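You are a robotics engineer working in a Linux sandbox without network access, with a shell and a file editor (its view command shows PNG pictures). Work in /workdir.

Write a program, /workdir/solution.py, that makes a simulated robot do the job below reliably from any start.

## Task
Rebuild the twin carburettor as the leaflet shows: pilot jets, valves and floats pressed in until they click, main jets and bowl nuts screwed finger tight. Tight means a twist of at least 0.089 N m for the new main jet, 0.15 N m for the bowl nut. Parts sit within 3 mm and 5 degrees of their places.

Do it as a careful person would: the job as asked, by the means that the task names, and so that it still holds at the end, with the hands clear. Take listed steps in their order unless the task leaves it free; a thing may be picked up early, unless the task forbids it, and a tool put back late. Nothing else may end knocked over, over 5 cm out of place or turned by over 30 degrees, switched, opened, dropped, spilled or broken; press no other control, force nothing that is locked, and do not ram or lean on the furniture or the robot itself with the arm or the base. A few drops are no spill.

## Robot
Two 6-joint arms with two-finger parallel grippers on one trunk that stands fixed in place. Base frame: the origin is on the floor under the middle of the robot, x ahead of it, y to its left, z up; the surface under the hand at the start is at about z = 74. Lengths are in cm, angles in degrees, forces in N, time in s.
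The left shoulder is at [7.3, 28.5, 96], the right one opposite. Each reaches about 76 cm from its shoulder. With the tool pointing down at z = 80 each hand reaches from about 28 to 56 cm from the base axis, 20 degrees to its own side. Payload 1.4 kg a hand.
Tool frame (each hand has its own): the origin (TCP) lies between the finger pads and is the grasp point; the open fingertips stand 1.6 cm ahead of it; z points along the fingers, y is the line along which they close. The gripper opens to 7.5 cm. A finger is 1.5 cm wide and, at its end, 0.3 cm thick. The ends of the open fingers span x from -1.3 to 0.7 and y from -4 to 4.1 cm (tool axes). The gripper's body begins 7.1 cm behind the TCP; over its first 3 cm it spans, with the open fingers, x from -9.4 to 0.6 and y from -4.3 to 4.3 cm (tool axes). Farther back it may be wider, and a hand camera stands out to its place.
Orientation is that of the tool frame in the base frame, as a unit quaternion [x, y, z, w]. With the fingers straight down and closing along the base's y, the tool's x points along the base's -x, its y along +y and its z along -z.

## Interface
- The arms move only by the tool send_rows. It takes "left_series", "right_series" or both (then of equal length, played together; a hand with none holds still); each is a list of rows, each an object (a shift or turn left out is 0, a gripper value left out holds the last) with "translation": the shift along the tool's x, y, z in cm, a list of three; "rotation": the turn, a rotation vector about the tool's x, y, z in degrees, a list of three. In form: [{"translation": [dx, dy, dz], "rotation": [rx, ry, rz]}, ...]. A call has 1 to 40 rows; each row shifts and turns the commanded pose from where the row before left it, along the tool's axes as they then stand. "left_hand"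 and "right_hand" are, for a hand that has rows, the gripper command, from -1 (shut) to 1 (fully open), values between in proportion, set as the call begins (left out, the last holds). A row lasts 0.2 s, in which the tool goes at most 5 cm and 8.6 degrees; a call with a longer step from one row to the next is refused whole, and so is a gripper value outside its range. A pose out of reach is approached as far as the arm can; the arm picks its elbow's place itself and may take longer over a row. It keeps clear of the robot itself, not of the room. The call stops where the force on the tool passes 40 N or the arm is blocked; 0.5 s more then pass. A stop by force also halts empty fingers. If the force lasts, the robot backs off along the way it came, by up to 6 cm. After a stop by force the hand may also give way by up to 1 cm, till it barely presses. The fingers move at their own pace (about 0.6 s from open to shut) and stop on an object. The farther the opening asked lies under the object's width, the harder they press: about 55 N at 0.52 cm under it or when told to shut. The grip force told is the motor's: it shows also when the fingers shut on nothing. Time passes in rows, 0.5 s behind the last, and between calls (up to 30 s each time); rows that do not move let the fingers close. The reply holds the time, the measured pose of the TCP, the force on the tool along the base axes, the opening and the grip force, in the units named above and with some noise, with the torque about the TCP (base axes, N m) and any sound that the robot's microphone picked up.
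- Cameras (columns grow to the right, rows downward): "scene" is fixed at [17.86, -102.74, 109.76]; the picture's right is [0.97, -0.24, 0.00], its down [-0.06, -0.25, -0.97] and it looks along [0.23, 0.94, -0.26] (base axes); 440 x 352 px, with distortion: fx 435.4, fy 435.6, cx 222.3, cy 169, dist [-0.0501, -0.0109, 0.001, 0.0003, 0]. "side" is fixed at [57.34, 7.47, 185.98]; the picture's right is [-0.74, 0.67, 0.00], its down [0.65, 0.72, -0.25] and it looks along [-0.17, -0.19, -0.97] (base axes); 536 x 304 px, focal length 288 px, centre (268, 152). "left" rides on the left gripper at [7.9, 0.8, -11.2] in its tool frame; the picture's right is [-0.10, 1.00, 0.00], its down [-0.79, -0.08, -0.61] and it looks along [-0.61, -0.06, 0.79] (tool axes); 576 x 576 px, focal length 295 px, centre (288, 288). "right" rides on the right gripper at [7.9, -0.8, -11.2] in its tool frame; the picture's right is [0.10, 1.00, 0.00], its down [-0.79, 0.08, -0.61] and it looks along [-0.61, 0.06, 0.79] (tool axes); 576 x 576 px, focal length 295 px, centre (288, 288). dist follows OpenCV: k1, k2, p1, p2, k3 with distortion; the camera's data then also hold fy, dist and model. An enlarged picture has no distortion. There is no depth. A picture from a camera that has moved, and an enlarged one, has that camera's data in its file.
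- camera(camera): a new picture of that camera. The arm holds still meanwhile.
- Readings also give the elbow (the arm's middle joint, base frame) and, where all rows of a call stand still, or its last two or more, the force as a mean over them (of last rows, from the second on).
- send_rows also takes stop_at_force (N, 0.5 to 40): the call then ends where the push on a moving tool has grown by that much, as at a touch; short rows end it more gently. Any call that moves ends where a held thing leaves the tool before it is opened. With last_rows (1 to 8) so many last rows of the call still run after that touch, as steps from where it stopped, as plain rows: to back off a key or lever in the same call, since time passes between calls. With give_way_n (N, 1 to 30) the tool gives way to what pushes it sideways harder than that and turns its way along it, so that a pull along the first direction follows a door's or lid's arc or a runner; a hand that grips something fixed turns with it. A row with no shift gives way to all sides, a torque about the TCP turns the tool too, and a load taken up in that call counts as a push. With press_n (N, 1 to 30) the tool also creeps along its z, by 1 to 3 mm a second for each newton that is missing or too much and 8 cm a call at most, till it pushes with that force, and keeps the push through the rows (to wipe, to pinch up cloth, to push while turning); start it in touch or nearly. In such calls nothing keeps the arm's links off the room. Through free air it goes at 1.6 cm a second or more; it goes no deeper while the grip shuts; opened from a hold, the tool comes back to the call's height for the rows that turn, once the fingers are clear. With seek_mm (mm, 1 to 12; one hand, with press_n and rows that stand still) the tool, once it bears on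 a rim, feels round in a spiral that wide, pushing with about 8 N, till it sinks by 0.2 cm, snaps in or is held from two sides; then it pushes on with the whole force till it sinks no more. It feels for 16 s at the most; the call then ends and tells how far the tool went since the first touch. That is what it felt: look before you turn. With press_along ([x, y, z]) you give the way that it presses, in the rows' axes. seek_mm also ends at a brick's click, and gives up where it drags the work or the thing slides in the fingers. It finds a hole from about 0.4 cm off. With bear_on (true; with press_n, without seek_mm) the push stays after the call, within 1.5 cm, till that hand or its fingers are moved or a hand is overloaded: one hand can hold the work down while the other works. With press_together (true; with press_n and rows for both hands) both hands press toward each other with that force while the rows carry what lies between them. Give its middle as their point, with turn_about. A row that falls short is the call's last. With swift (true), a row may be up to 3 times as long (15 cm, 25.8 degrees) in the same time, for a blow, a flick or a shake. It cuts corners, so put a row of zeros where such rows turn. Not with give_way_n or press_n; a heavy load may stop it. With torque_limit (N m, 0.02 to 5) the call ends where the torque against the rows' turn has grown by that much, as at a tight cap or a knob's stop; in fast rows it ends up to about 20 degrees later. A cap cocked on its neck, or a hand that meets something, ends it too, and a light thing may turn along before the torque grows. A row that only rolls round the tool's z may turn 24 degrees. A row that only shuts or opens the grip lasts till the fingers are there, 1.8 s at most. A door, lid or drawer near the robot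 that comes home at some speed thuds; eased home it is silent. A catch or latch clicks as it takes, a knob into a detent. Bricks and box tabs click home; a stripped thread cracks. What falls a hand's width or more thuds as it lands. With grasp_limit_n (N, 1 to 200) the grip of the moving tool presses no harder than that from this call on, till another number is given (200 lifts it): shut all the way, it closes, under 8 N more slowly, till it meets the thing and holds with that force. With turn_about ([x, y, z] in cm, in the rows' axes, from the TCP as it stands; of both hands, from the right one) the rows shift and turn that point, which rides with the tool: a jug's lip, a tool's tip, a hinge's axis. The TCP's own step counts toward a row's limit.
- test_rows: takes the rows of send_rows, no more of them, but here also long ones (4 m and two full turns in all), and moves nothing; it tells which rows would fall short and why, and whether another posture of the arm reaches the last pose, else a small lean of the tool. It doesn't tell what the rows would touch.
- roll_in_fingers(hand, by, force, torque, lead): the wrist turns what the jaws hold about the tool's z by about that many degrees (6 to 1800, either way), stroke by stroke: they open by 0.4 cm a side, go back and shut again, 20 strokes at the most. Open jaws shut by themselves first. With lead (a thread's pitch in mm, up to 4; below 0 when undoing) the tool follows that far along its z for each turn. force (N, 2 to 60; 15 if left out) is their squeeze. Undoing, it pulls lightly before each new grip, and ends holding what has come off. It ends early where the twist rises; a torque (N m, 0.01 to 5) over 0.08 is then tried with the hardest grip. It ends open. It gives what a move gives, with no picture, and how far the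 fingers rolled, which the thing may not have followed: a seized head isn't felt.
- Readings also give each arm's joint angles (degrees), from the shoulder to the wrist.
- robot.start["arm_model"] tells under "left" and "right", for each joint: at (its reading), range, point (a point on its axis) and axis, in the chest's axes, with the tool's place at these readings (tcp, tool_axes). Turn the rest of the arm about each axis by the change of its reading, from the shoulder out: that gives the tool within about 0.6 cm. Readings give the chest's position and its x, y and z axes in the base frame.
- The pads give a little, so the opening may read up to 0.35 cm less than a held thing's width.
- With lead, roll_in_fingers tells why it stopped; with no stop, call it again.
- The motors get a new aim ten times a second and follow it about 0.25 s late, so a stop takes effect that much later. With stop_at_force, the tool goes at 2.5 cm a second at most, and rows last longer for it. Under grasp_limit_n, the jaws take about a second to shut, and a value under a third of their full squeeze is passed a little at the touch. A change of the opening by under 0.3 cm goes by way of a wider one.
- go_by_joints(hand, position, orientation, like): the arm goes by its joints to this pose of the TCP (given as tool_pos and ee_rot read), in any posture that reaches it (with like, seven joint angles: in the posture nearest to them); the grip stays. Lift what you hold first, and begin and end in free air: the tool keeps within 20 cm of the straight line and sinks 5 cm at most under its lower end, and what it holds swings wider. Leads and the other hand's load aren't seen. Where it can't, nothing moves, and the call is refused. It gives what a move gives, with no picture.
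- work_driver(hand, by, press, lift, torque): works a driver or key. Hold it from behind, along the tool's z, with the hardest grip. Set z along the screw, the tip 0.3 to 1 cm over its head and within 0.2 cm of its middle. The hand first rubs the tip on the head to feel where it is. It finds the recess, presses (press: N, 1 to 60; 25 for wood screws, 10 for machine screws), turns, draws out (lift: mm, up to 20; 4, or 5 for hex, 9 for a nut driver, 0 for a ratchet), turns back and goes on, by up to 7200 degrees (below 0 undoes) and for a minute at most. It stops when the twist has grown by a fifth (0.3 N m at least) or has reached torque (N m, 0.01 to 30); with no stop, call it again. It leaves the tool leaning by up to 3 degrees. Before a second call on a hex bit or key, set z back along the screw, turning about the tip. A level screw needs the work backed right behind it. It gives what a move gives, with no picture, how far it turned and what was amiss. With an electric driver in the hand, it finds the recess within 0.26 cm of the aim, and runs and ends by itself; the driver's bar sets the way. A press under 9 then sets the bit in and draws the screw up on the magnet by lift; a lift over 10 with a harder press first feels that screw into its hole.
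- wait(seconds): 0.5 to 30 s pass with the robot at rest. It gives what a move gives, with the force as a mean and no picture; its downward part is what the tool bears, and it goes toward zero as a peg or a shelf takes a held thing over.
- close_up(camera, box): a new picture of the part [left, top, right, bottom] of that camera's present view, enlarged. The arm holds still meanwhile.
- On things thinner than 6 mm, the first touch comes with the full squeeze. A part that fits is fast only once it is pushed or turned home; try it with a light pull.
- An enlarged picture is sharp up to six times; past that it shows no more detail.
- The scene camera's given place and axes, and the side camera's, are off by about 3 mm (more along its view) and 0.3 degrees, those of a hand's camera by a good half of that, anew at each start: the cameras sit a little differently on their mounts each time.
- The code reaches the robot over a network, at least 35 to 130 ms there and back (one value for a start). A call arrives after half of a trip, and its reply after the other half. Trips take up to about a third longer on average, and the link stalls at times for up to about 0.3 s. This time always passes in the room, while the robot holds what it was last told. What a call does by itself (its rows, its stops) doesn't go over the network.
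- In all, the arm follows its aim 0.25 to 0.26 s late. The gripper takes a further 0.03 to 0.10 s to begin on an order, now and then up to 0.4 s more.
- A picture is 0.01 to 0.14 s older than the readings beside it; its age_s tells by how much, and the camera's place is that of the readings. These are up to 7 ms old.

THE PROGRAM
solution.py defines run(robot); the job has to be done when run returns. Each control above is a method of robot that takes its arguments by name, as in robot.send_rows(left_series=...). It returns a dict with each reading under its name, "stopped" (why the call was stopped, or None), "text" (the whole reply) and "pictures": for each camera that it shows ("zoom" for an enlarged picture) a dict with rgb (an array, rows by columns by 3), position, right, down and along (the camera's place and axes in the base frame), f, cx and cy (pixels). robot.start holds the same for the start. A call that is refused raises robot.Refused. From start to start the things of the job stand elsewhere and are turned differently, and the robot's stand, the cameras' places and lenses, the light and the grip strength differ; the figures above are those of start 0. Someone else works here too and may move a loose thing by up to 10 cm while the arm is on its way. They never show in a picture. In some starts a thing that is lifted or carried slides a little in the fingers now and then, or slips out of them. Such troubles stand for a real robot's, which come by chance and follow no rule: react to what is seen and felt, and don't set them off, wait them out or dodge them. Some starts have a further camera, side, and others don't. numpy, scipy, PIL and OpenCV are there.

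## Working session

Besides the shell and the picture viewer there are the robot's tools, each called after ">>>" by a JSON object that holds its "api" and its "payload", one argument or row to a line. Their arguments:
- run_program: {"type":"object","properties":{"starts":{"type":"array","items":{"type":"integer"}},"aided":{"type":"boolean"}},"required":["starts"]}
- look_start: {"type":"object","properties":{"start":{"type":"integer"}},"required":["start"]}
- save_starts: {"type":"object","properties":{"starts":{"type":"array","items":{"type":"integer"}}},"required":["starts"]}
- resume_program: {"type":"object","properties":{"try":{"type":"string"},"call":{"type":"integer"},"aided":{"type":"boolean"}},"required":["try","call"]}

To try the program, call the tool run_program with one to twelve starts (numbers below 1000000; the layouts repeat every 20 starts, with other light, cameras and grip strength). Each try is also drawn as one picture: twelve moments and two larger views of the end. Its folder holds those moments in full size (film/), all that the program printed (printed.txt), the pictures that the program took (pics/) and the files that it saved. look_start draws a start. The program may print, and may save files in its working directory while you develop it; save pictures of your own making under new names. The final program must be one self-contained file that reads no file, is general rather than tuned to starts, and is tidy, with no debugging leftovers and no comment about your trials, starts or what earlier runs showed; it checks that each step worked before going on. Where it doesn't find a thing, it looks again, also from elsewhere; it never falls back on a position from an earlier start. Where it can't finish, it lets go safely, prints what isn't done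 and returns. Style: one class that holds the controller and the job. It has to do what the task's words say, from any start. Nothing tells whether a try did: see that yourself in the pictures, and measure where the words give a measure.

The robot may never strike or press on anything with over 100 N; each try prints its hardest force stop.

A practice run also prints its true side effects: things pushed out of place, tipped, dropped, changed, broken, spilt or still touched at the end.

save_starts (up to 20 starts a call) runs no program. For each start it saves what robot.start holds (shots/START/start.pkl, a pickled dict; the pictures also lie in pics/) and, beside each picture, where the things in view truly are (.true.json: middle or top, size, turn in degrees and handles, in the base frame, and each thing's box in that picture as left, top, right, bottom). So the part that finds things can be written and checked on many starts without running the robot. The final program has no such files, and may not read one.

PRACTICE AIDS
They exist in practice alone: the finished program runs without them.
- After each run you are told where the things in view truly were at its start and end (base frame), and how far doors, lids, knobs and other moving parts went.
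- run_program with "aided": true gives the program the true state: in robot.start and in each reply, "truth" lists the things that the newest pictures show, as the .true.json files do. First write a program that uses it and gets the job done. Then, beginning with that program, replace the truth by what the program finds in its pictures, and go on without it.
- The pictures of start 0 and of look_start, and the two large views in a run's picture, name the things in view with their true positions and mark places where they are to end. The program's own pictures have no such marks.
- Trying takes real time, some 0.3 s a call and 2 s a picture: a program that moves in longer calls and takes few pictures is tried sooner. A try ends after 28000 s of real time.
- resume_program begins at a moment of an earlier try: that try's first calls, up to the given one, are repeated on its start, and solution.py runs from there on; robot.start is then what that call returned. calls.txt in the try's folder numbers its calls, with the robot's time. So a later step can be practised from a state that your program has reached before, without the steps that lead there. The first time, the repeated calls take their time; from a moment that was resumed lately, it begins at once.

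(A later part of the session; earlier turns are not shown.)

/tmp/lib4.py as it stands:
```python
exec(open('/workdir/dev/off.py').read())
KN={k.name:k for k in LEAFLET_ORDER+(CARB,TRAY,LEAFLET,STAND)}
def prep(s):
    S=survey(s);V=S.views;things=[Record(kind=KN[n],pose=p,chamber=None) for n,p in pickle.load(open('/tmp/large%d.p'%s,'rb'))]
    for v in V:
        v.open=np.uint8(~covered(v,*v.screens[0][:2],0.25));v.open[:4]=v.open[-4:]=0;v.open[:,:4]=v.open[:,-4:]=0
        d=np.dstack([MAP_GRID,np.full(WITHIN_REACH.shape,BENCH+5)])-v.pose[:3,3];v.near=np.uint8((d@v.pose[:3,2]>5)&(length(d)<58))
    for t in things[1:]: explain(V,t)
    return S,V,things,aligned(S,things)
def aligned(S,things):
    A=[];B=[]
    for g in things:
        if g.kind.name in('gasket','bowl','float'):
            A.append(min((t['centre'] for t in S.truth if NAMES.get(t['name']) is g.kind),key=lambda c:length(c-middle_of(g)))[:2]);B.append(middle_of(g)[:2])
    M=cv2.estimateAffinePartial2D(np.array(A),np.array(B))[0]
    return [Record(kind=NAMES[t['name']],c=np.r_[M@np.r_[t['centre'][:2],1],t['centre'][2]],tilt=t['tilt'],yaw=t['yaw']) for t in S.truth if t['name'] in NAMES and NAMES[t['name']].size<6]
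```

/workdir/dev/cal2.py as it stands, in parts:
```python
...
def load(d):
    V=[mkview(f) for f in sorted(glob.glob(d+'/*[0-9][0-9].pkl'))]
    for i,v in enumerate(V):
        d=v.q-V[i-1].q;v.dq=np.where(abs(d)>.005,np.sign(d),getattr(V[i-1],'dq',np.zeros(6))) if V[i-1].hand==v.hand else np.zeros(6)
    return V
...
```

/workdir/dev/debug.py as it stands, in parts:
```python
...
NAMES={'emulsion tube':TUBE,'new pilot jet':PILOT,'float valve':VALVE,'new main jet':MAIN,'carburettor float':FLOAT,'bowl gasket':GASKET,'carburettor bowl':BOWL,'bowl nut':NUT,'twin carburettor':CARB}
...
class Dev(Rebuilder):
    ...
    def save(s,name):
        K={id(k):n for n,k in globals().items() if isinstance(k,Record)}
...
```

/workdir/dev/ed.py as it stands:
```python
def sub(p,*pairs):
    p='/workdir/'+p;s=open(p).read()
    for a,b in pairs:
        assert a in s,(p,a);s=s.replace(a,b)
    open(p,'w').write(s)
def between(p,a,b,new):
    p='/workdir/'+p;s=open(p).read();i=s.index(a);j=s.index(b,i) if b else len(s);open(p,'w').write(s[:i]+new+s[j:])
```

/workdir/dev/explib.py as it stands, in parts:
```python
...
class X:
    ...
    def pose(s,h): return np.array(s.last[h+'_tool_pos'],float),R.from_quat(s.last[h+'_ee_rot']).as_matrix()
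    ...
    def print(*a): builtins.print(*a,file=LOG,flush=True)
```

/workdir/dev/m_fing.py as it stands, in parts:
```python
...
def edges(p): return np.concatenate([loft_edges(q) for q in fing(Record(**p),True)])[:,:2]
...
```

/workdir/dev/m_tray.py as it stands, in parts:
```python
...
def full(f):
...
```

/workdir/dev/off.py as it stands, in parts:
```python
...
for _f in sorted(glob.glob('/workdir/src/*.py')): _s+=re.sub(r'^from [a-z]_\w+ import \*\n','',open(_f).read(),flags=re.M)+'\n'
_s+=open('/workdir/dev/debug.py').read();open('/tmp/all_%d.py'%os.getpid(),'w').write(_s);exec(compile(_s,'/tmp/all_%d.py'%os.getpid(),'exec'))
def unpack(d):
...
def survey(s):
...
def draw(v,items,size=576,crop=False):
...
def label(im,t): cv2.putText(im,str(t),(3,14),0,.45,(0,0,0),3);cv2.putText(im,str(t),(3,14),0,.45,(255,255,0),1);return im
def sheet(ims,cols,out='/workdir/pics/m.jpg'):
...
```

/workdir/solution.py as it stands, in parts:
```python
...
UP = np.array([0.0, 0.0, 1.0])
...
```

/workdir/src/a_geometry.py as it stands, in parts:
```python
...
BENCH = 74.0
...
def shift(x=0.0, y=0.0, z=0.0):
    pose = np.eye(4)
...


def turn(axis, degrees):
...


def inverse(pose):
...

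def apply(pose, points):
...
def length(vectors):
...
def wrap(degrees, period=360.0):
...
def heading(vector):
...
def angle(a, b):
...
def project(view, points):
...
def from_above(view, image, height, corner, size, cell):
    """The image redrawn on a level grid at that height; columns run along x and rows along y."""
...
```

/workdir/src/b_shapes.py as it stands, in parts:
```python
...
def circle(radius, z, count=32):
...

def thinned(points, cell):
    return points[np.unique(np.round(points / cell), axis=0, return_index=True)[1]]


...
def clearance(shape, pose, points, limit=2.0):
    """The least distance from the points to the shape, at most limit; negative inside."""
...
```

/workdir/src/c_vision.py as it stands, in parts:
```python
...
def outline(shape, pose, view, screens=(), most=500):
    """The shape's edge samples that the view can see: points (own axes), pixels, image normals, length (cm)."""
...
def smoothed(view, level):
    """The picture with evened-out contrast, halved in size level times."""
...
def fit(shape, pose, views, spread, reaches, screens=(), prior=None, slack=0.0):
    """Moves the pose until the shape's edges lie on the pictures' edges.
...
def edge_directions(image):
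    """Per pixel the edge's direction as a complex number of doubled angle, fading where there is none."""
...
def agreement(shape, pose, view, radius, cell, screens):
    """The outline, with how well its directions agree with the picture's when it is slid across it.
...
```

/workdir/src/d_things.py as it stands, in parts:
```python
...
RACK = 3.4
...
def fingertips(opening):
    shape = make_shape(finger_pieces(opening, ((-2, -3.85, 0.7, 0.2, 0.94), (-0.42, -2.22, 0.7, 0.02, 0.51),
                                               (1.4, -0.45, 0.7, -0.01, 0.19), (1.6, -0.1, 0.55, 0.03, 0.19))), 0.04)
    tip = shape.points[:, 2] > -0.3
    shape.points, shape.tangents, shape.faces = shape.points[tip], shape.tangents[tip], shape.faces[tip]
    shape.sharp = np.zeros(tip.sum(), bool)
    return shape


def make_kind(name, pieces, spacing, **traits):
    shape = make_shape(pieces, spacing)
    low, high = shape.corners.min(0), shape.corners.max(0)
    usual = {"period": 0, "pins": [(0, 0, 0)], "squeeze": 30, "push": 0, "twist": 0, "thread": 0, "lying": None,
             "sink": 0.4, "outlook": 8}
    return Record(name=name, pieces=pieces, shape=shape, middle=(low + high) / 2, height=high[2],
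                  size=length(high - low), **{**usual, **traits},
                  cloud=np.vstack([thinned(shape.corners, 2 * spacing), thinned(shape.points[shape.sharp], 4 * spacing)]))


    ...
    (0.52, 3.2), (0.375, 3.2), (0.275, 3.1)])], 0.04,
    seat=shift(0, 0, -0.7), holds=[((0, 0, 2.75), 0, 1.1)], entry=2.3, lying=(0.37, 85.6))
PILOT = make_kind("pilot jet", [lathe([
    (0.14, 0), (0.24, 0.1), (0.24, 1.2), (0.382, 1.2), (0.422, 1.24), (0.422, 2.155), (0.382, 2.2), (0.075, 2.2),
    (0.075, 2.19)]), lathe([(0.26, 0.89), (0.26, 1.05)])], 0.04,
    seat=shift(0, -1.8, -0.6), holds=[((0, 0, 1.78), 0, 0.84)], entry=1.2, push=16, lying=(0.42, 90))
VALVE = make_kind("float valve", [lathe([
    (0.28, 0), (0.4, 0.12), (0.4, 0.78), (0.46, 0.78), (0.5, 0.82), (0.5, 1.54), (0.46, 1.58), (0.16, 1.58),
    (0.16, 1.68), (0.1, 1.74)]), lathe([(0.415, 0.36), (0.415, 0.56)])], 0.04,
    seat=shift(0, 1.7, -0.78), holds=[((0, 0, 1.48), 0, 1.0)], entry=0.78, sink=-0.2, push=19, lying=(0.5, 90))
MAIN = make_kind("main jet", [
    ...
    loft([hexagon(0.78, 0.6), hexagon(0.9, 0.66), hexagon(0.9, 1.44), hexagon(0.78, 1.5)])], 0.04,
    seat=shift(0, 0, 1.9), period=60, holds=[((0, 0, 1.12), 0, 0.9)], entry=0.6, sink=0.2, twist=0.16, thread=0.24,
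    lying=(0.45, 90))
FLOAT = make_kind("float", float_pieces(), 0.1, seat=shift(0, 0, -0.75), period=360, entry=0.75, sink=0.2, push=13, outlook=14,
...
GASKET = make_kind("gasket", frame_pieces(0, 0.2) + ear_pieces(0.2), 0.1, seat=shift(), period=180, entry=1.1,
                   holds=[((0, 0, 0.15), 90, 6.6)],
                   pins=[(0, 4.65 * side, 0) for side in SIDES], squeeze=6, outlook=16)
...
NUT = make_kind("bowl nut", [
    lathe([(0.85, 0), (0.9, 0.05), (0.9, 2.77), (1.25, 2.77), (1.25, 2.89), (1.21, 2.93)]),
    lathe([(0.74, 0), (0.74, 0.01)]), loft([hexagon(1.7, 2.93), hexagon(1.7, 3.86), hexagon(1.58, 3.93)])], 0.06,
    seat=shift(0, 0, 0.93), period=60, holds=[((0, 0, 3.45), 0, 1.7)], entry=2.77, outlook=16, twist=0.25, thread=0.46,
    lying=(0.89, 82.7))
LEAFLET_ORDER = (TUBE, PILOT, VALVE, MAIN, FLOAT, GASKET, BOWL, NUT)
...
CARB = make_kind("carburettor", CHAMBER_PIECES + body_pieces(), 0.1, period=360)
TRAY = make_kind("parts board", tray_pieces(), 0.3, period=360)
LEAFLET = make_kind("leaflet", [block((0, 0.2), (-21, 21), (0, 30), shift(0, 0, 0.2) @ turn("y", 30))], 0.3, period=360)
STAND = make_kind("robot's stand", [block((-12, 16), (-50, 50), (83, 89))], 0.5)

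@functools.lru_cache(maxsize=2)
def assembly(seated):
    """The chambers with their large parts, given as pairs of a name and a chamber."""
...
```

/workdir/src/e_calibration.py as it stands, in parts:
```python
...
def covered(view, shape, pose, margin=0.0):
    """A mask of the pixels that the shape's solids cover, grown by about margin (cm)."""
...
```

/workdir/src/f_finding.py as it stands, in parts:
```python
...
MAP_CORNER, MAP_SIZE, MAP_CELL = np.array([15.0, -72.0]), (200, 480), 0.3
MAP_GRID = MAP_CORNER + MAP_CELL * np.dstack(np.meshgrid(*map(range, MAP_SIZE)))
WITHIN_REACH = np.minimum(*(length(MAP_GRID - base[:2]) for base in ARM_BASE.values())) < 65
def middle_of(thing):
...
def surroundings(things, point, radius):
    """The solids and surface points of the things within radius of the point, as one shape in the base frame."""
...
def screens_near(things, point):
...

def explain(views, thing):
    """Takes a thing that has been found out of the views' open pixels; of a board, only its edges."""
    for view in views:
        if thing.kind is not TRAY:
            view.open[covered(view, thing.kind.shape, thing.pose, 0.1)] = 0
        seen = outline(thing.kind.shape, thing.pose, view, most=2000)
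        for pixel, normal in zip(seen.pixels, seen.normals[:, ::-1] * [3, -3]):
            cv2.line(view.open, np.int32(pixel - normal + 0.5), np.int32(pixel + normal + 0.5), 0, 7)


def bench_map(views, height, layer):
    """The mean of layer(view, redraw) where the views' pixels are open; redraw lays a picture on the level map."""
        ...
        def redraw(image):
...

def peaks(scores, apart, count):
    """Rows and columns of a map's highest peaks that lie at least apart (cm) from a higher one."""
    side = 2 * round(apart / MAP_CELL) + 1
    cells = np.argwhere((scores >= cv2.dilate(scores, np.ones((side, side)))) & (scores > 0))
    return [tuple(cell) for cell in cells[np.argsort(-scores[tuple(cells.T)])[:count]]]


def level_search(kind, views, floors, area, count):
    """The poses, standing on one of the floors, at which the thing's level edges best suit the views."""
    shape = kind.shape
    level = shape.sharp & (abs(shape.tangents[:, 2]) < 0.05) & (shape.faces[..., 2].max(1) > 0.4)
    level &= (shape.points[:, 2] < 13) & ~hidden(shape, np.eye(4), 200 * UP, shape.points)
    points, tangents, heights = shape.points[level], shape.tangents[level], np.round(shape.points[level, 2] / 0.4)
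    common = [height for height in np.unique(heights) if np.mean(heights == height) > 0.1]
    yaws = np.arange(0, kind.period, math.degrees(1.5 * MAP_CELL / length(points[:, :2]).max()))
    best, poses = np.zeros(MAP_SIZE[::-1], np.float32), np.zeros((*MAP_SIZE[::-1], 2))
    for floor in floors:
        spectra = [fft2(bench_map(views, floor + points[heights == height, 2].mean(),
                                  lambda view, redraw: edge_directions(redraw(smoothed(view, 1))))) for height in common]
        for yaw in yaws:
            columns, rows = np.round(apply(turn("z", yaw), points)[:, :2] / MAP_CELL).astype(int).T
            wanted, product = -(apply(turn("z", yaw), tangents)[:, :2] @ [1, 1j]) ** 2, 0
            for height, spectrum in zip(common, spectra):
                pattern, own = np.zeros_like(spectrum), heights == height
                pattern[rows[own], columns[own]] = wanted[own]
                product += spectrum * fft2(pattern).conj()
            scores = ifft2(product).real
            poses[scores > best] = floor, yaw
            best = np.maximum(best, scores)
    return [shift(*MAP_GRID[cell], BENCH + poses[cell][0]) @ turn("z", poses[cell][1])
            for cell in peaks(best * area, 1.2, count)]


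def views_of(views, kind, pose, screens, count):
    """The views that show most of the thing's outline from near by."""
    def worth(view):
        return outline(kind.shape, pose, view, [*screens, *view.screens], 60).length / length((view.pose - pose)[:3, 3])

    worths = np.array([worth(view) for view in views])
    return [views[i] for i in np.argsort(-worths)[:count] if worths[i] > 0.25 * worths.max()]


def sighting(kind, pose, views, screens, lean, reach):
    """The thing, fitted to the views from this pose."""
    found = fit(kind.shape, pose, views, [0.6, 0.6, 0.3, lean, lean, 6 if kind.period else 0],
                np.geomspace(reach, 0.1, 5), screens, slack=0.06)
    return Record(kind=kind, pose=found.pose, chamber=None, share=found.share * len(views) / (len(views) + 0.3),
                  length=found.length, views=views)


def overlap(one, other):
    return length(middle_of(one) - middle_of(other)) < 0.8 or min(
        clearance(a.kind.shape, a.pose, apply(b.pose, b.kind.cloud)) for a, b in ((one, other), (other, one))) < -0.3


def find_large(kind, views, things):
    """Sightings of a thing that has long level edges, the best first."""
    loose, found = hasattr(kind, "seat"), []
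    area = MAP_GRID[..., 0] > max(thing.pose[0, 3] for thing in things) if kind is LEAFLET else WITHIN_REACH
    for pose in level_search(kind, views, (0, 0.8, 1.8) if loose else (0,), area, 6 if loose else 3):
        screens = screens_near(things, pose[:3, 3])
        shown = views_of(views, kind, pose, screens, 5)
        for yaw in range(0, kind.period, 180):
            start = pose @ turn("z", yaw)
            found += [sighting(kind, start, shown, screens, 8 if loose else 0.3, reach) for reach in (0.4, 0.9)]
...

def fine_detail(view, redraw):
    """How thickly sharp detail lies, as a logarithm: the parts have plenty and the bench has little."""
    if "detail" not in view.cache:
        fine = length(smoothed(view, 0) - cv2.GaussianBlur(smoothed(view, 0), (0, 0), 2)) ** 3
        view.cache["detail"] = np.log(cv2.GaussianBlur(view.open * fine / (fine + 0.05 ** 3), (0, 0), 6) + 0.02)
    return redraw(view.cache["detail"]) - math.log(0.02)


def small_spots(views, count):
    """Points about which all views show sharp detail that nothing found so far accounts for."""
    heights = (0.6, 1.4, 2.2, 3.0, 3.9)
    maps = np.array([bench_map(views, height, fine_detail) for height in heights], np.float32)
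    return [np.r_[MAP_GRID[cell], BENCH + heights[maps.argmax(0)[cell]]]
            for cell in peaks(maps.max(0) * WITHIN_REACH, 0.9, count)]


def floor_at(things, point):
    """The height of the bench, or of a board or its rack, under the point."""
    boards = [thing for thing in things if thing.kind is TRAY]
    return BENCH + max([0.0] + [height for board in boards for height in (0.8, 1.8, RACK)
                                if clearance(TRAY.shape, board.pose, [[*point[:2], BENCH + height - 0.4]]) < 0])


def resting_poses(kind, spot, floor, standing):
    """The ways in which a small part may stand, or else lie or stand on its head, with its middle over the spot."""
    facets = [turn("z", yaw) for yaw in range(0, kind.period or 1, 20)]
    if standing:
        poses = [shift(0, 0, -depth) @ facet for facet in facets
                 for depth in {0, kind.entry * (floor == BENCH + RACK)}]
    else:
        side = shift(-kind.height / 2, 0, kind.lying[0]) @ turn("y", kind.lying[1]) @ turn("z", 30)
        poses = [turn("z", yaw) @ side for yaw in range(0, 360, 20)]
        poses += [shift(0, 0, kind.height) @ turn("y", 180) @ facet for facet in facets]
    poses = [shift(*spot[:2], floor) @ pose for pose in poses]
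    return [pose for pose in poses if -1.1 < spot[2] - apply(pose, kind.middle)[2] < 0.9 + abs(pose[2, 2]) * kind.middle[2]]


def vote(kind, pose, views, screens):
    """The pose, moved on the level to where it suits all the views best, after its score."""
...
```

```bash
cd /workdir && rm -f pics/m.jpg; cat > /tmp/s7.py <<'E'
exec(open('/tmp/lib4.py').read())
ims=[]
for s in map(int,sys.argv[1:]):
    S,V,things,T=prep(s)
    for g in T:
        if g.tilt<20: continue
        kind=g.kind;sc=screens_near(things,g.c);sh=views_of(V,VALVE,shift(*g.c-VALVE.middle),sc,4)
        R=sorted([vote(kind,shift(*g.c)@turn('z',y)@turn('y',g.tilt)@shift(*-kind.middle),sh,sc) for y in range(0,360,5)],key=lambda r:-r[0])
        f=max([sighting(kind,r[1],sh,sc,10,.25) for r in R[:6]],key=lambda f:f.share)
        print(s,kind.name,g.yaw,g.tilt,[(round(r[0],2),round(heading(r[1][:3,2]))) for r in R[:5]],'fit %.2f'%f.share,round(heading(f.pose[:3,2])),round(angle(f.pose[:3,2],UP)),middle_of(f)-g.c)
        ims+=[label(draw(v,[(kind.shape,f.pose)],165,1.3),s) for v in (sh*2)[:4]]
sheet(ims,12)
E
python /tmp/s7.py 6 8 11 12 15 16 17 19
```

```text
6 emulsion tube 155.0 86 [(np.float64(0.28), -115), (np.float64(0.27), -110), (np.float64(0.26), 170), (np.float64(0.25), 0), (np.float64(0.25), -5)] fit 0.38 -110 86 [ 0.01  0.02 -0.04]
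8 float valve -174.0 90 [(np.float64(0.29), 95), (np.float64(0.27), 90), (np.float64(0.26), 170), (np.float64(0.25), 100), (np.float64(0.24), 85)] fit 0.36 91 100 [ 0.03 -0.06 -0.01]
11 float valve 1.0 90 [(np.float64(0.29), 90), (np.float64(0.26), 85), (np.float64(0.25), 95), (np.float64(0.25), -5), (np.float64(0.23), -75)] fit 0.44 89 97 [-0.05 -0.02  0.  ]
12 pilot jet -70.0 90 [(np.float64(0.34), 20), (np.float64(0.27), 25), (np.float64(0.27), 15), (np.float64(0.23), 10), (np.float64(0.22), -170)] fit 0.52 20 90 [-0.    0.    0.03]
15 float valve 145.0 90 [(np.float64(0.25), 135), (np.float64(0.24), 130), (np.float64(0.24), 140), (np.float64(0.24), 145), (np.float64(0.24), -40)] fit 0.29 141 87 [ 0.27 -0.07  0.17]
16 float valve 60.0 90 [(np.float64(0.25), 145), (np.float64(0.23), 150), (np.float64(0.22), 155), (np.float64(0.22), 140), (np.float64(0.21), 135)] fit 0.37 147 92 [-0.06 -0.05 -0.06]
17 float valve 92.0 90 [(np.float64(0.24), -115), (np.float64(0.24), -90), (np.float64(0.23), -110), (np.float64(0.23), -95), (np.float64(0.23), 170)] fit 0.38 -179 86 [-0.04  0.09 -0.01]
19 emulsion tube -157.0 86 [(np.float64(0.3), -165), (np.float64(0.3), 180), (np.float64(0.3), -170), (np.float64(0.29), -175), (np.float64(0.28), 175)] fit 0.29 -86 86 [ 0.92 -1.28 -0.19]
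19 pilot jet -18.0 110 [(np.float64(0.22), -85), (np.float64(0.21), 65), (np.float64(0.21), -90), (np.float64(0.2), 160), (np.float64(0.2), 165)] fit 0.30 65 111 [ 0.01  0.02 -0.07]
19 float valve 62.0 90 [(np.float64(0.23), -130), (np.float64(0.22), -135), (np.float64(0.22), 55), (np.float64(0.21), -125), (np.float64(0.2), 60)] fit 0.29 62 87 [ 0.13 -0.44 -0.2 ]
```

View /workdir/pics/m.jpg

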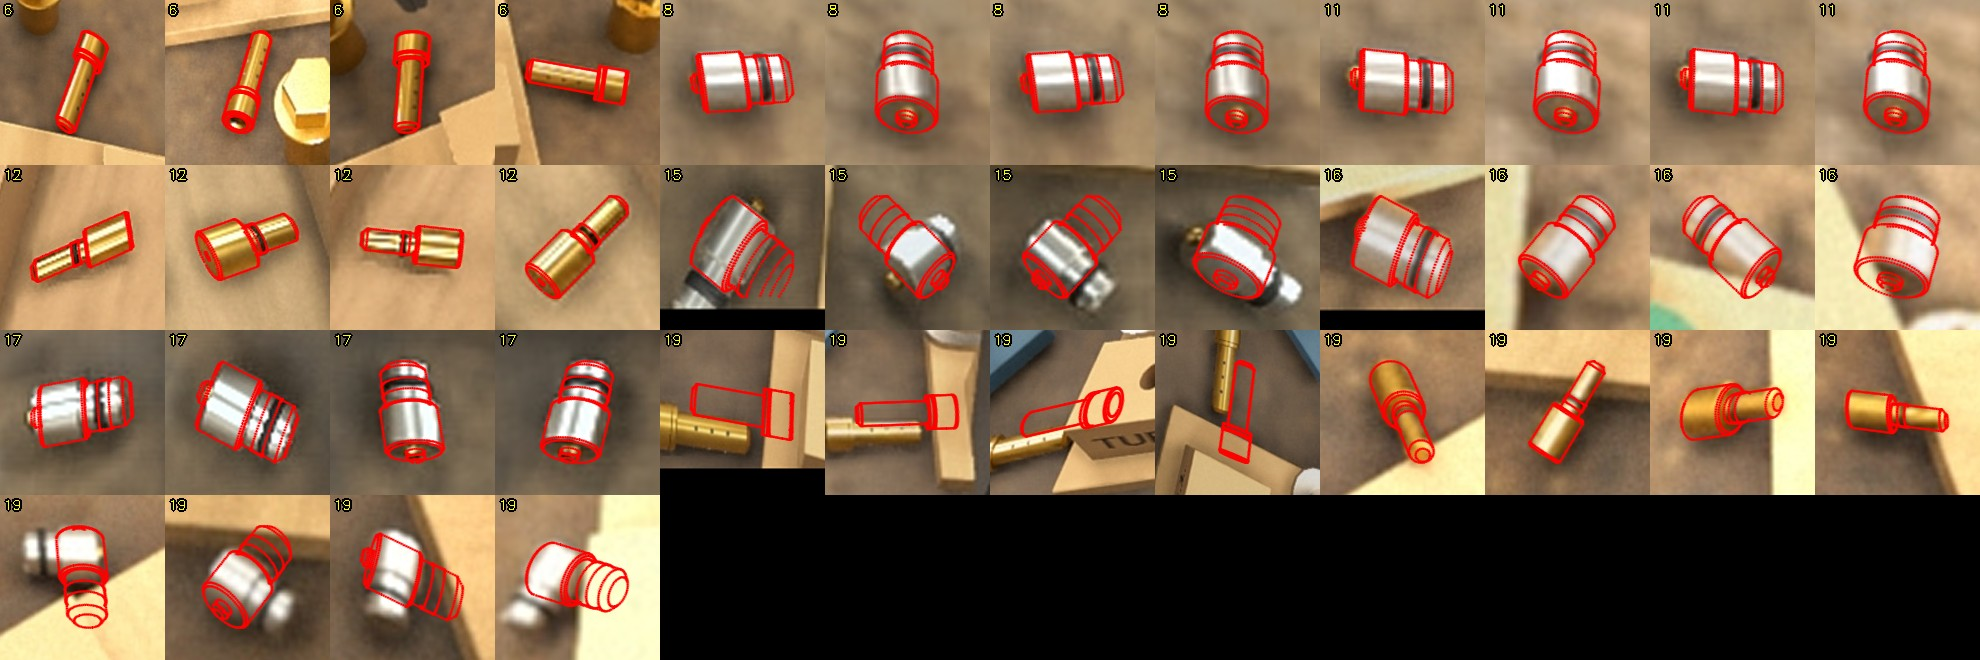

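```bash
cd /workdir && rm -f pics/m.jpg; python - <<'E'
s=open('/tmp/s7.py').read()
s=s.replace("kind=g.kind;","kind=Record(**vars(g.kind));kind.shape=Record(**{**vars(kind.shape),'sharp':kind.shape.sharp*False});").replace("round(r[0],2)","round(float(r[0]),2)").replace("for r in R[:5]]","for r in R[:3]+[r for r in R if abs(wrap(heading(r[1][:3,2])-heading(R[0][1][:3,2])))>25][:1]]")
open('/tmp/s7.py','w').write(s)
E
python /tmp/s7.py 6 8 11 12 15 16 17 19
```

```text
6 emulsion tube 155.0 86 [(0.62, -110), (0.56, -115), (0.56, -105), (0.4, 80)] fit 0.53 -110 86 [ 0.02  0.02 -0.06]
8 float valve -174.0 90 [(0.35, -75), (0.34, -80), (0.33, -65), (0.28, 90)] fit 0.38 -74 91 [ 0.15  0.37 -0.12]
11 float valve 1.0 90 [(0.41, -75), (0.41, -80), (0.38, -70), (0.3, 100)] fit 0.43 -75 94 [-0.    0.43 -0.09]
12 pilot jet -70.0 90 [(0.47, 20), (0.43, 25), (0.39, 15), (0.34, -165)] fit 0.60 20 89 [-0.01 -0.    0.01]
15 float valve 145.0 90 [(0.27, 55), (0.26, 50), (0.25, 60), (0.25, -110)] fit 0.43 51 87 [-0.06 -0.04  0.01]
16 float valve 60.0 90 [(0.33, -30), (0.31, -25), (0.31, -35), (0.28, 140)] fit 0.44 -29 95 [-0.51  0.24 -0.  ]
17 float valve 92.0 90 [(0.34, 170), (0.31, 175), (0.29, 180), (0.25, -130)] fit 0.38 -179 79 [-0.06  0.08 -0.01]
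19 emulsion tube -157.0 86 [(0.53, 100), (0.52, 95), (0.44, 105), (0.36, -95)] fit 0.49 98 85 [ 0.03 -0.06 -0.18]
19 pilot jet -18.0 110 [(0.39, 65), (0.37, 60), (0.35, 50), (0.32, -85)] fit 0.40 69 119 [0.02 0.03 0.09]
19 float valve 62.0 90 [(0.29, -20), (0.28, 0), (0.28, -25), (0.26, 160)] fit 0.36 5 101 [-0.13 -0.25  0.01]
```

```bash
cd /workdir && python - <<'E'
import sys;sys.path.insert(0,'/workdir/dev')
from ed import *
between('src/f_finding.py','def sighting','def fine_detail','''def sighting(kind, pose, views, screens, lean, reach):
    """The thing, fitted to the views from this pose; its proof is the share on edges, less where little shows."""
    found = fit(looks(kind, pose), pose, views, [0.6, 0.6, 0.3, lean, lean, 6 if kind.period else 0],
                np.geomspace(reach, 0.08, 5), screens, slack=0.06)
    enough = 0.01 if kind.seat is None else kind.size * (2.5 if lies(kind, pose) else 4)
    return Record(kind=kind, pose=found.pose, chamber=None,
                  proof=found.share * len(views) / (len(views) + 0.3) * min(1.0, found.length / enough))


def find_large(kind, views, things):
    """Sightings of a thing that has long level edges."""
    loose, found = kind.seat is not None, []
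    area = MAP_GRID[..., 0] > max(thing.pose[0, 3] for thing in things) if kind is LEAFLET else WITHIN_REACH
    for pose in level_search(kind, views, (0, 0.8, 1.8) if loose else (0,), area, 6 if loose else 3):
        screens = screens_near(things, pose[:3, 3])
        shown = views_of(views, kind, pose, screens, 5)
        found += [sighting(kind, pose @ turn("z", yaw), shown, screens, 8 if loose else 0.3, reach)
                  for yaw in range(0, kind.period, 180) for reach in (0.4, 0.9)]
    return found


''')
between('src/f_finding.py','def resting_poses',None,'''def resting_poses(kind, spot, things, standing):
    """The ways in which a small part may stand at the spot, or else lie or stand on its head there."""
    facets = [turn("z", yaw) for yaw in range(0, kind.period or 1, 20)]
    floors = {floor_at(things, point) for point in spot + circle(0.7, 0, 4)}
    if not standing:
        side = shift(-kind.height / 2, 0, kind.lying[0]) @ turn("y", kind.lying[1]) @ turn("z", 30)
        facets = [shift(0, 0, kind.height) @ turn("y", 180) @ facet for facet in facets]
        facets += [turn("z", yaw) @ side for yaw in range(0, 360, 10)]
    elif any(thing.kind is TRAY and length(apply(thing.pose, kind.hole)[:2] - spot[:2]) < 1 for thing in things if kind.hole):
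        floors = {BENCH + RACK - kind.entry}
    poses = [shift(*spot[:2], floor) @ facet for floor in floors for facet in facets]
    return [pose for pose in poses if -1.1 < spot[2] - apply(pose, kind.middle)[2] < 0.9 + abs(pose[2, 2]) * kind.middle[2]]


def vote(kind, pose, views, screens):
    """The pose, moved on the level to where it suits all the views best, after its score."""
    moves = np.mgrid[-1.3:1.35:0.07, -1.3:1.35:0.07, :1].reshape(3, -1).T
    middle, total = apply(pose, kind.middle), np.zeros(len(moves))
    for view in views:
        if seen := agreement(looks(kind, pose), pose, view, 1.9, 0.08, screens):
            steps = (project(view, middle + moves) - project(view, middle)) / seen.scale + seen.steps
            total += cv2.remap(seen.scores.copy(), steps[None].astype(np.float32), None, cv2.INTER_LINEAR)[0]
    return total.max() / len(views), shift(*moves[total.argmax()]) @ pose


def find_small(spot, views, things, standing):
    """Sightings at the spot of the small parts that are still missing."""
    screens, found = screens_near(things, spot), []
    shown = views_of(views, VALVE, shift(*spot - VALVE.middle), screens, 4)
    for kind in (kind for kind in missing(things) if kind.lying and shown):
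        votes = [vote(kind, pose, shown, screens) for pose in resting_poses(kind, spot, things, standing)]
        found += [sighting(kind, pose, shown, screens, 10 if lies(kind, pose) else 0.5, 0.25)
                  for score, pose in sorted(votes, key=lambda item: -item[0])[:1 if standing else 4] if score > 0.15]
    return found


def missing(things):
    counts = [(CARB, 1), (TRAY, 2), (LEAFLET, 1), *((kind, 2) for kind in reversed(LEAFLET_ORDER))]
    return [kind for kind, count in counts if sum(thing.kind is kind for thing in things) < count]


def admit(sightings, views, things, least):
    """Adds to the things the best of the sightings that are proved, still missing and not inside something else."""
    for new in sorted(sightings, key=lambda thing: -thing.proof):
        double = any(thing.kind is new.kind and length(middle_of(thing) - middle_of(new)) < new.kind.size / 4
                     for thing in things)
        if new.kind.lying:
            head = apply(new.pose, new.kind.holds[0][0])
            double |= clearance(surroundings(things, head, 1), np.eye(4), [head]) < 0.1
        if new.proof > least and not double and any(kind is new.kind for kind in missing(things)):
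            things.append(new)
            explain(views, new)


def find_things(views, things):
    """Adds what the views show to the things; gives the spots that deserve a closer look, the likeliest first."""
    for view in views:
        view.open = np.pad(np.uint8(~covered(view, *view.screens[0][:2], 0.25))[4:-4, 4:-4], 4)
        rays = np.dstack([MAP_GRID, np.full(MAP_SIZE[::-1], BENCH + 5)]) - view.pose[:3, 3]
        view.near = np.uint8((rays @ view.pose[:3, 2] > 5) & (length(rays) < 58))
    for thing in things:
        explain(views, thing)
    for kind in missing(things):
        if not kind.lying:
            admit(find_large(kind, views, things), views, things, 0.55 if kind is GASKET else 0.42)
    spots = small_spots(views, 80)
    admit([found for spot in spots for found in find_small(spot, views, things, True)], views, things, 0.5)
    spots = [spot for spot in spots if clearance(surroundings(things, spot, 1), np.eye(4), [spot]) > 0.3]
    proofs = [max([0] + [found.proof for standing in (True, False) for found in find_small(spot, views, things, standing)])
              for spot in spots]
    return [(spots[i], proofs[i], i) for i in np.argsort(proofs)[::-1] if proofs[i] > 0]
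''')
sub('src/d_things.py',('''"sink": 0.4, "outlook": 8}''','''"sink": 0.4, "outlook": 8, "seat": None, "hole": None}'''),
("lying=(0.37, 85.6))","lying=(0.37, 85.6), hole=(-6.6, -9.8, RACK))"),("lying=(0.42, 90))","lying=(0.42, 90),\n    hole=(2.2, -9.8, RACK))"),("lying=(0.5, 90))","lying=(0.5, 90),\n    hole=(6.6, -9.8, RACK))"),("lying=(0.45, 90))","lying=(0.45, 90), hole=(-2.2, -9.8, RACK))"),
("shape=shape, middle","shape=shape, contour=contour_of(shape), middle"),
('''    shape.sharp = np.zeros(tip.sum(), bool)
    return shape
''','''    return contour_of(shape)
'''),
('''@functools.lru_cache(maxsize=2)
def assembly''','''def lies(kind, pose):
    return kind.lying is not None and abs(pose[2, 2]) < 0.7


def looks(kind, pose):
    """The edges to look for: on a turned part that lies, the shine runs lengthwise and drowns the creases."""
    return kind.contour if lies(kind, pose) else kind.shape


@functools.lru_cache(maxsize=2)
def assembly'''))
sub('src/b_shapes.py',('def thinned','''def contour_of(shape):
    return Record(**{**vars(shape), "sharp": np.zeros(len(shape.points), bool)})


def thinned'''))
E
cat > dev/t_find.py <<'E'
exec(open('/workdir/dev/off.py').read())
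def aligned(S,things):
    A=[];B=[]
    for g in things:
        if g.kind.name in('gasket','bowl','float'):
            A.append(min((t['centre'] for t in S.truth if NAMES.get(t['name']) is g.kind),key=lambda c:length(c-middle_of(g)))[:2]);B.append(middle_of(g)[:2])
    M=cv2.estimateAffinePartial2D(np.array(A),np.array(B))[0]
    return [Record(kind=NAMES[t['name']],c=np.r_[M@np.r_[t['centre'][:2],1],t['centre'][2]],tilt=t['tilt'],yaw=t['yaw']) for t in S.truth if t['name'] in NAMES and t['name']!='twin carburettor']
for s in map(int,sys.argv[1:]):
    S=survey(s);things=[Record(kind=STAND,pose=np.eye(4),chamber=None)];t=time.time();P=find_things(S.views,things);T=aligned(S,things)
    o='%d %.0fs missing %s; min %s;'%(s,time.time()-t,[k.name for k in missing(things)],' '.join('%.0f'%(100*min([t.proof for t in things if t.kind is k]+[1])) for k in LEAFLET_ORDER))
    for t in things[5:]:
        if not any(g.kind is t.kind and length(g.c-middle_of(t))<.6 for g in T): o+=' extra %s %s %.2f;'%(t.kind.name,middle_of(t).round(),t.proof)
    for g in T:
        if not any(g.kind is t.kind and length(g.c-middle_of(t))<.6 for t in things): o+=' LOST %s rank %s;'%(g.kind.name,[(i,round(float(p[1]),2),int(p[2])) for i,p in enumerate(P) if length((p[0]-g.c)[:2])<1.6])
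    print(o,' '.join('%.0f,%.0f:%.2f#%d'%(*p[0][:2],p[1],p[2]) for p in P[:5]),flush=True)
    pickle.dump([(t.kind.name,t.pose) for t in things],open('/workdir/dev/found/%d.p'%s,'wb'))
E
mkdir -p dev/found; (python dev/t_find.py 0 1 2 3 4 5 6 7 8 9 19 >/tmp/a.txt & python dev/t_find.py 10 11 12 13 14 15 16 17 18 > /tmp/b.txt; wait); cat /tmp/a.txt /tmp/b.txt
```

```text
0 20s missing []; min 60 64 58 60 68 73 61 64; extra bowl nut [ 51. -54.  76.] 0.64; 
1 19s missing []; min 62 70 62 59 66 76 64 69; extra bowl nut [ 25. -23.  76.] 0.69; 
2 19s missing []; min 58 68 65 58 66 72 60 68; extra bowl nut [ 25. -13.  76.] 0.69; 
3 20s missing []; min 59 65 63 62 71 74 62 59; extra bowl nut [ 54. -53.  76.] 0.59; 
4 23s missing ['pilot jet']; min 63 71 55 63 67 75 66 69; extra bowl nut [ 38. -53.  76.] 0.70; LOST pilot jet rank [(0, 0.48, 42)]; 19,12:0.48#42 62,-33:0.42#5 62,26:0.40#36 22,49:0.39#61 21,48:0.39#59
5 20s missing []; min 65 70 63 62 65 77 66 67; extra bowl nut [ 31. -19.  76.] 0.69; 
6 33s missing ['emulsion tube']; min 58 69 60 60 67 73 54 68; extra bowl nut [ 34. -28.  76.] 0.69; LOST emulsion tube rank [(0, 0.55, 0)]; 40,2:0.55#0 50,58:0.42#59 42,52:0.39#23 44,52:0.39#16 41,53:0.37#22
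7 21s missing []; min 65 69 64 61 71 75 65 68; extra bowl nut [30. -2. 76.] 0.69; 
8 30s missing ['float valve']; min 60 66 65 58 63 75 62 66; extra bowl nut [ 29. -20.  76.] 0.69; LOST float valve rank [(6, 0.38, 28)]; 48,70:0.47#16 70,-36:0.43#5 52,70:0.42#21 70,-33:0.41#4 26,43:0.40#63
9 23s missing []; min 60 68 62 58 64 74 59 64; extra bowl nut [32. -8. 76.] 0.69; 
19 71s missing ['bowl nut', 'float valve', 'pilot jet', 'emulsion tube']; min 62 70 63 58 62 68 60 61; LOST emulsion tube rank [(1, 0.49, 0)]; LOST pilot jet rank [(21, 0.33, 3)]; LOST float valve rank [(8, 0.38, 2)]; 46,-50:0.56#1 41,-18:0.49#0 65,40:0.46#4 68,40:0.43#6 40,71:0.42#62
10 28s missing ['bowl nut']; min 53 66 59 57 62 74 58 65; 35,-40:0.62#5 53,-7:0.45#66 52,11:0.39#22 53,-9:0.39#48 69,-23:0.38#2
11 26s missing ['float valve']; min 58 64 65 61 63 74 61 69; extra bowl nut [ 33. -20.  76.] 0.69; LOST float valve rank [(1, 0.41, 21)]; 46,71:0.45#17 31,-50:0.41#21 25,45:0.41#49 24,44:0.41#54 70,-35:0.40#2
12 25s missing ['pilot jet']; min 63 73 65 64 67 77 68 63; extra bowl nut [ 29. -55.  76.] 0.63; LOST pilot jet rank [(0, 0.62, 2)]; 31,3:0.62#2 49,65:0.45#16 66,-40:0.44#0 50,70:0.43#31 68,-33:0.42#3
13 20s missing []; min 57 69 61 58 62 73 59 68; extra bowl nut [26. -7. 76.] 0.69; 
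14 21s missing []; min 59 68 60 60 64 72 57 66; extra bowl nut [34. -5. 76.] 0.66; 
15 41s missing ['bowl nut', 'float valve']; min 64 65 63 60 68 74 63 66; LOST float valve rank [(5, 0.41, 10)]; 30,-46:0.58#6 29,-44:0.58#5 52,-17:0.56#49 58,38:0.49#7 60,39:0.42#4
16 31s missing ['float valve']; min 62 53 64 55 58 70 57 56; extra bowl nut [ 34. -38.  77.] 0.56; LOST float valve rank [(2, 0.44, 12)]; 48,-15:0.47#35 53,40:0.46#5 39,-40:0.44#12 71,-30:0.43#8 58,-55:0.40#17
17 33s missing ['float valve']; min 58 71 65 64 70 75 66 67; extra bowl nut [ 31. -31.  76.] 0.67; LOST float valve rank [(6, 0.4, 1)]; 62,48:0.47#5 64,49:0.46#6 55,-10:0.44#13 36,58:0.43#41 64,-47:0.42#0
18 22s missing []; min 67 65 54 62 68 73 57 63; extra bowl nut [ 36. -51.  76.] 0.63; 
```

```bash
cd /workdir && cat > /tmp/s8.py <<'E'
exec(open('/tmp/lib4.py').read())
for s in map(int,sys.argv[1:]):
    S=survey(s);V=S.views;things=[Record(kind=KN[n],pose=p,chamber=None) for n,p in pickle.load(open('/workdir/dev/found/%d.p'%s,'rb'))];T=aligned(S,things)
    T+=[Record(kind=NUT,c=np.array([*p,75]),tilt=90) for p in {19:[(46,-50)],15:[(29.7,-45.3)],10:[(35,-40)]}.get(s,[])]
    for view in V:
        view.open = np.pad(np.uint8(~covered(view, *view.screens[0][:2], 0.25))[4:-4, 4:-4], 4)
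        rays = np.dstack([MAP_GRID, np.full(MAP_SIZE[::-1], BENCH + 5)]) - view.pose[:3, 3]
        view.near = np.uint8((rays @ view.pose[:3, 2] > 5) & (length(rays) < 58))
    for t in things: explain(V,t)
    H=(0.6, 1.4, 2.2, 3.0, 3.9);maps=np.array([bench_map(V,h,fine_detail) for h in H],np.float32);M=maps.max(0);B=cv2.GaussianBlur(maps.mean(0),(0,0),2.0/MAP_CELL);R=[]
    for c in peaks((M-.5*B)*WITHIN_REACH,.9,40):
        p=np.r_[MAP_GRID[c],BENCH+H[maps.argmax(0)[c]]]
        F=[f for st in(1,0) for f in find_small(p,V,things,st)];pr=max([0]+[f.proof for f in F])
        n=len(views_of(V,VALVE,shift(*p-VALVE.middle),screens_near(things,p),4))
        tr=[i for i,g in enumerate(T) if (g.tilt>20 or s==4 and g.kind is PILOT and g.c[1]>0) and length((g.c-p)[:2])<1.7]
        R.append([*p,M[c],B[c],pr,n,tr[0] if tr else -1])
    np.save('/tmp/left%d.npy'%s,R)
E
(python /tmp/s8.py 4 6 8 10 19 & python /tmp/s8.py 11 12 15 16 17; wait); python - <<'E'
import numpy as np
np.set_printoptions(precision=2,suppress=True,linewidth=200)
D={s:np.load('/tmp/left%d.npy'%s) for s in(4,6,8,10,11,12,15,16,17,19)}
for a,b in[(0,0),(.5,0),(1,0),(.5,2),(1,2),(1,4),(1.3,3),(.7,4)]:
    o=[]
    for s,R in D.items():
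        R=R[np.argsort(-(R[:,3]-a*R[:,4]+b*R[:,5]))];o.append([int(np.argmax(R[:,7]==k)) for k in set(R[:,7]) if k>=0])
    print(a,b,o)
for s in(8,11,16):
    R=D[s];print(R[np.argsort(-(R[:,3]-R[:,4]+2*R[:,5]))][:6])
E
```

```text
0 0 [[29], [0], [26], [5], [20], [0], [8, 3], [8], [1], [0, 4, 3, 1]]
0.5 0 [[4], [0], [3], [0], [13], [0], [0, 1], [1], [0], [0, 4, 1, 2]]
1 0 [[6], [1], [7], [14], [15], [0], [2, 17], [5], [7], [0, 12, 2, 14]]
0.5 2 [[0], [0], [1], [0], [0], [0], [2, 0], [0], [0], [0, 6, 2, 1]]
1 2 [[0], [0], [2], [0], [1], [0], [0, 1], [0], [0], [0, 12, 2, 5]]
1 4 [[0], [0], [0], [0], [0], [0], [2, 0], [0], [0], [0, 11, 4, 1]]
1.3 3 [[0], [0], [2], [0], [1], [0], [1, 4], [0], [4], [0, 14, 6, 7]]
0.7 4 [[0], [0], [1], [0], [0], [0], [2, 0], [0], [0], [0, 10, 3, 1]]
[[ 18.6  -65.7   74.6    2.25   0.53   0.31   2.    -1.  ]
 [ 49.8  -22.2   75.4    2.66   0.96   0.31   4.    -1.  ]
 [ 29.4  -51.    74.6    2.83   1.26   0.38   2.     8.  ]
 [ 55.5   35.1   74.6    3.07   1.88   0.37   4.    -1.  ]
 [ 52.5   34.2   74.6    3.26   2.02   0.34   4.    -1.  ]
 [ 49.8  -19.8   76.2    2.44   0.86   0.16   4.    -1.  ]]
[[ 21.9  -68.1   74.6    2.21   0.41   0.28   2.    -1.  ]
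 [ 30.9  -49.8   74.6    2.82   1.33   0.41   2.     8.  ]
 [ 65.4   21.6   74.6    2.82   1.2    0.3    3.    -1.  ]
 [ 62.1   21.3   74.6    2.91   1.41   0.31   3.    -1.  ]
 [ 49.2    0.3   75.4    2.56   1.02   0.27   4.    -1.  ]
 [ 67.8  -20.7   74.6    2.88   1.43   0.25   2.    -1.  ]]
[[ 38.7  -39.9   74.6    3.07   1.41   0.44   4.     8.  ]
 [ 46.2    1.8   74.6    2.76   1.02   0.33   4.    -1.  ]
 [ 47.7  -15.3   74.6    2.78   1.44   0.47   4.    -1.  ]
 [ 52.8   39.9   74.6    3.25   2.15   0.46   4.    -1.  ]
 [ 45.6    6.    75.4    2.63   1.26   0.25   4.    -1.  ]
 [ 63.3   11.1   74.6    2.41   0.62   0.     0.    -1.  ]]
```

```bash
cd /workdir
python - <<'E'
import sys;sys.path.insert(0,'/workdir/dev')
from ed import *
F='src/f_finding.py'
between(F,'def explain','def peaks','''def prepare(view):
    """Adds a view's layers: the pixels still open to explain, the map cells in range and where fine detail is thick."""
    view.open = np.pad(np.uint8(~covered(view, *view.screens[0][:2], 0.25))[4:-4, 4:-4], 4)
    rays = np.dstack([MAP_GRID, np.full(MAP_SIZE[::-1], BENCH + 5)]) - view.pose[:3, 3]
    view.near = np.uint8((rays @ view.pose[:3, 2] > 5) & (length(rays) < 58))
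    fine = length(smoothed(view, 0) - cv2.GaussianBlur(smoothed(view, 0), (0, 0), 2)) ** 3
    view.detail, view.coarse = np.uint8(255 * fine / (fine + 0.05 ** 3)), smoothed(view, 1)
    view.cache.clear()


def explain(views, thing):
    """Takes a thing that has been found out of the views' open pixels; of a board, only its edges."""
    for view in views:
        if thing.kind is not TRAY:
            view.open[covered(view, thing.kind.shape, thing.pose, 0.1)] = 0
        seen = outline(thing.kind.shape, thing.pose, view, most=2000)
        for pixel, along in zip(seen.pixels, seen.normals[:, ::-1] * [3, -3]):
            cv2.line(view.open, np.int32(pixel - along + 0.5), np.int32(pixel + along + 0.5), 0, 7)


def on_map(view, image, height):
    scale = len(image) / len(view.rgb)
    lens = Record(pose=view.pose, f=view.f * scale, centre=view.centre * scale)
    return from_above(lens, image, BENCH + height, MAP_CORNER, MAP_SIZE, MAP_CELL)


def mean_map(views, height, maps):
    """The mean of the views' maps, each counted where its pixels are open."""
    total, count = 0, 0.5
    for view, one in zip(views, maps):
        seen = np.float32(on_map(view, view.open, height) * view.near)
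        total, count = total + seen * one, count + seen
    return total / count


''')
sub(F,('''        spectra = [fft2(bench_map(views, floor + points[heights == height, 2].mean(),
                                  lambda view, redraw: edge_directions(redraw(smoothed(view, 1))))) for height in common]
''','''        spectra = [fft2(mean_map(views, z, (edge_directions(on_map(view, view.coarse, z)) for view in views)))
                   for z in (floor + points[heights == height, 2].mean() for height in common)]
'''),
('''def views_of(views, kind, pose, screens, count):
    """The views that show most of the thing's outline from near by."""''','''def cut_out(view, point, radius):
    reach = 1.3 * radius * view.f / max(5.0, apply(inverse(view.pose), point)[2])
    left, top = np.clip(project(view, point) - reach, 0, len(view.rgb) - 32).astype(int)
    right, bottom = np.maximum(project(view, point) + reach, 32).astype(int)
    return Record(**{**vars(view), "rgb": view.rgb[top:bottom, left:right], "centre": view.centre - [left, top],
                     "cache": {}})


def views_of(views, kind, pose, screens, count):
    """Cut-outs of the views that show most of the thing's outline from near by."""'''),
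('''    return [views[i] for i in np.argsort(-worths)[:count] if worths[i] > 0.25 * worths.max()]''',
'''    return [cut_out(views[i], apply(pose, kind.middle), kind.size / 2 + 2.5)
            for i in np.argsort(-worths)[:count] if worths[i] > 0.25 * worths.max()]'''),
("return Record(kind=kind, pose=found.pose, chamber=None,","return Record(kind=kind, pose=squared(kind, found.pose), chamber=None,"))
between(F,'def fine_detail','def floor_at','''def small_spots(views, count):
    """Points where all views show sharp detail that nothing found accounts for, with how far they stand out."""
    heights = (0.6, 1.4, 2.2, 3.0, 3.9)
    details = [np.log1p(cv2.GaussianBlur(cv2.pyrDown(np.float32(view.detail * view.open)), (0, 0), 3) / 5)
               for view in views]
    maps = np.array([mean_map(views, z, (on_map(view, detail, z) for view, detail in zip(views, details)))
                     for z in heights])
    scores = (maps.max(0) - 0.5 * cv2.GaussianBlur(maps.mean(0), (0, 0), 2 / MAP_CELL)) * WITHIN_REACH
    return [(np.r_[MAP_GRID[cell], BENCH + heights[maps[:, cell[0], cell[1]].argmax()]], scores[cell])
            for cell in peaks(scores, 0.9, count)]


''')
between(F,'def admit',None,'''def vacant(things, point, margin):
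    return clearance(surroundings(things, point, 1), np.eye(4), [point]) > margin


def admit(sightings, views, things, least):
    """Adds to the things the best of the sightings that are proved, still missing and not inside something else."""
    for new in sorted(sightings, key=lambda thing: -thing.proof):
        kind = new.kind
        double = any(thing.kind is kind and length(middle_of(thing) - middle_of(new)) < kind.size / 4
                     for thing in things)
        inside = kind.lying and not vacant(things, apply(new.pose, kind.holds[0][0]), 0.1)
        if new.proof > least and not double and not inside and any(one is kind for one in missing(things)):
            things.append(new)
            explain(views, new)


def find_things(views, things):
    """Adds what the views show to the things; gives the spots that deserve a closer look, the likeliest first."""
    for thing in things:
        explain(views, thing)
    for kind in missing(things):
        if not kind.lying:
            admit(find_large(kind, views, things), views, things, 0.55 if kind is GASKET else 0.42)
    spots, doubts = small_spots(views, 60), []
    admit([found for spot, _ in spots for found in find_small(spot, views, things, True)], views, things, 0.5)
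    for spot, score in spots:
        if vacant(things, spot, 0.3):
            found = find_small(spot, views, things, True) + find_small(spot, views, things, False)
            doubts += [(score + 2.5 * max(thing.proof for thing in found), spot)] if found else []
    return [spot for _, spot in sorted(doubts, key=lambda item: -item[0])]
''')
sub('src/d_things.py',('''def looks(kind, pose):''','''def squared(kind, pose):
    """The pose of a part that lies, rolled so that its x points down: the fingers will roll it as they need."""
    return pose @ turn("z", heading(-pose[2, :2])) if lies(kind, pose) else pose


def looks(kind, pose):'''),
("holds=[((0, 0, 3.45), 0, 1.7)]","holds=[((0, 0, 3.45), 0, 1.7), ((0, 0, 1.5), 0, 1.8)]"),("push=19","push=22"),("twist=0.16","twist=0.17"),("twist=0.25","twist=0.3"))
sub('dev/t_find.py',("P=find_things","[prepare(v) for v in S.views];P=find_things"),("[(i,round(float(p[1]),2),int(p[2])) for i,p in enumerate(P) if length((p[0]-g.c)[:2])<1.6]","[i for i,p in enumerate(P) if length((p-g.c)[:2])<1.6]"),("' '.join('%.0f,%.0f:%.2f#%d'%(*p[0][:2],p[1],p[2]) for p in P[:5])","resource.getrusage(0).ru_maxrss//1024"),("        if not any(g.kind is t.kind and length(g.c-middle_of(t))<.6 for g in T)","        if t.kind is not NUT and not any(g.kind is t.kind and length(g.c-middle_of(t))<.6 for g in T)"))
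E
(python dev/t_find.py 0 1 2 3 4 5 6 7 8 19 >/tmp/a.txt & python dev/t_find.py 9 10 11 12 13 14 15 16 17 18 > /tmp/b.txt; wait); cat /tmp/a.txt /tmp/b.txt
```

```text
0 16s missing []; min 60 64 58 60 68 73 61 64; 236
1 16s missing []; min 62 70 62 59 66 76 63 69; 250
2 16s missing []; min 58 68 65 58 66 72 60 68; 252
3 17s missing []; min 59 65 63 62 71 74 62 59; 252
4 21s missing ['pilot jet']; min 63 71 55 63 67 75 66 69; LOST pilot jet rank [0]; 252
5 16s missing []; min 65 70 63 62 65 77 66 69; 253
6 23s missing ['emulsion tube']; min 58 69 59 60 67 73 54 68; LOST emulsion tube rank [0, 1]; 253
7 16s missing []; min 65 69 64 61 71 75 65 68; 255
8 21s missing ['float valve']; min 60 66 65 58 63 75 62 66; LOST float valve rank [5]; 255
19 50s missing ['bowl nut', 'float valve', 'pilot jet', 'emulsion tube']; min 62 70 63 58 62 68 60 61; LOST emulsion tube rank [0]; LOST pilot jet rank [4]; LOST float valve rank [2]; 255
9 16s missing []; min 60 68 62 58 64 74 59 64; 235
10 22s missing ['bowl nut']; min 53 66 59 57 62 75 58 65; 249
11 20s missing ['float valve']; min 57 64 65 61 63 74 61 69; LOST float valve rank [0]; 251
12 20s missing ['pilot jet']; min 63 73 65 64 67 77 68 63; LOST pilot jet rank [0]; 253
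13 16s missing []; min 57 69 61 58 61 73 59 68; 254
14 17s missing []; min 59 68 60 60 64 73 57 66; 254
15 28s missing ['bowl nut', 'float valve']; min 64 65 63 60 68 74 63 66; LOST float valve rank [2]; 254
16 21s missing ['float valve']; min 62 54 64 55 58 70 57 56; LOST float valve rank [0]; 254
17 23s missing ['float valve']; min 58 71 65 64 70 75 66 67; LOST float valve rank [0]; 254
18 16s missing []; min 67 65 54 62 68 72 56 63; 256
```

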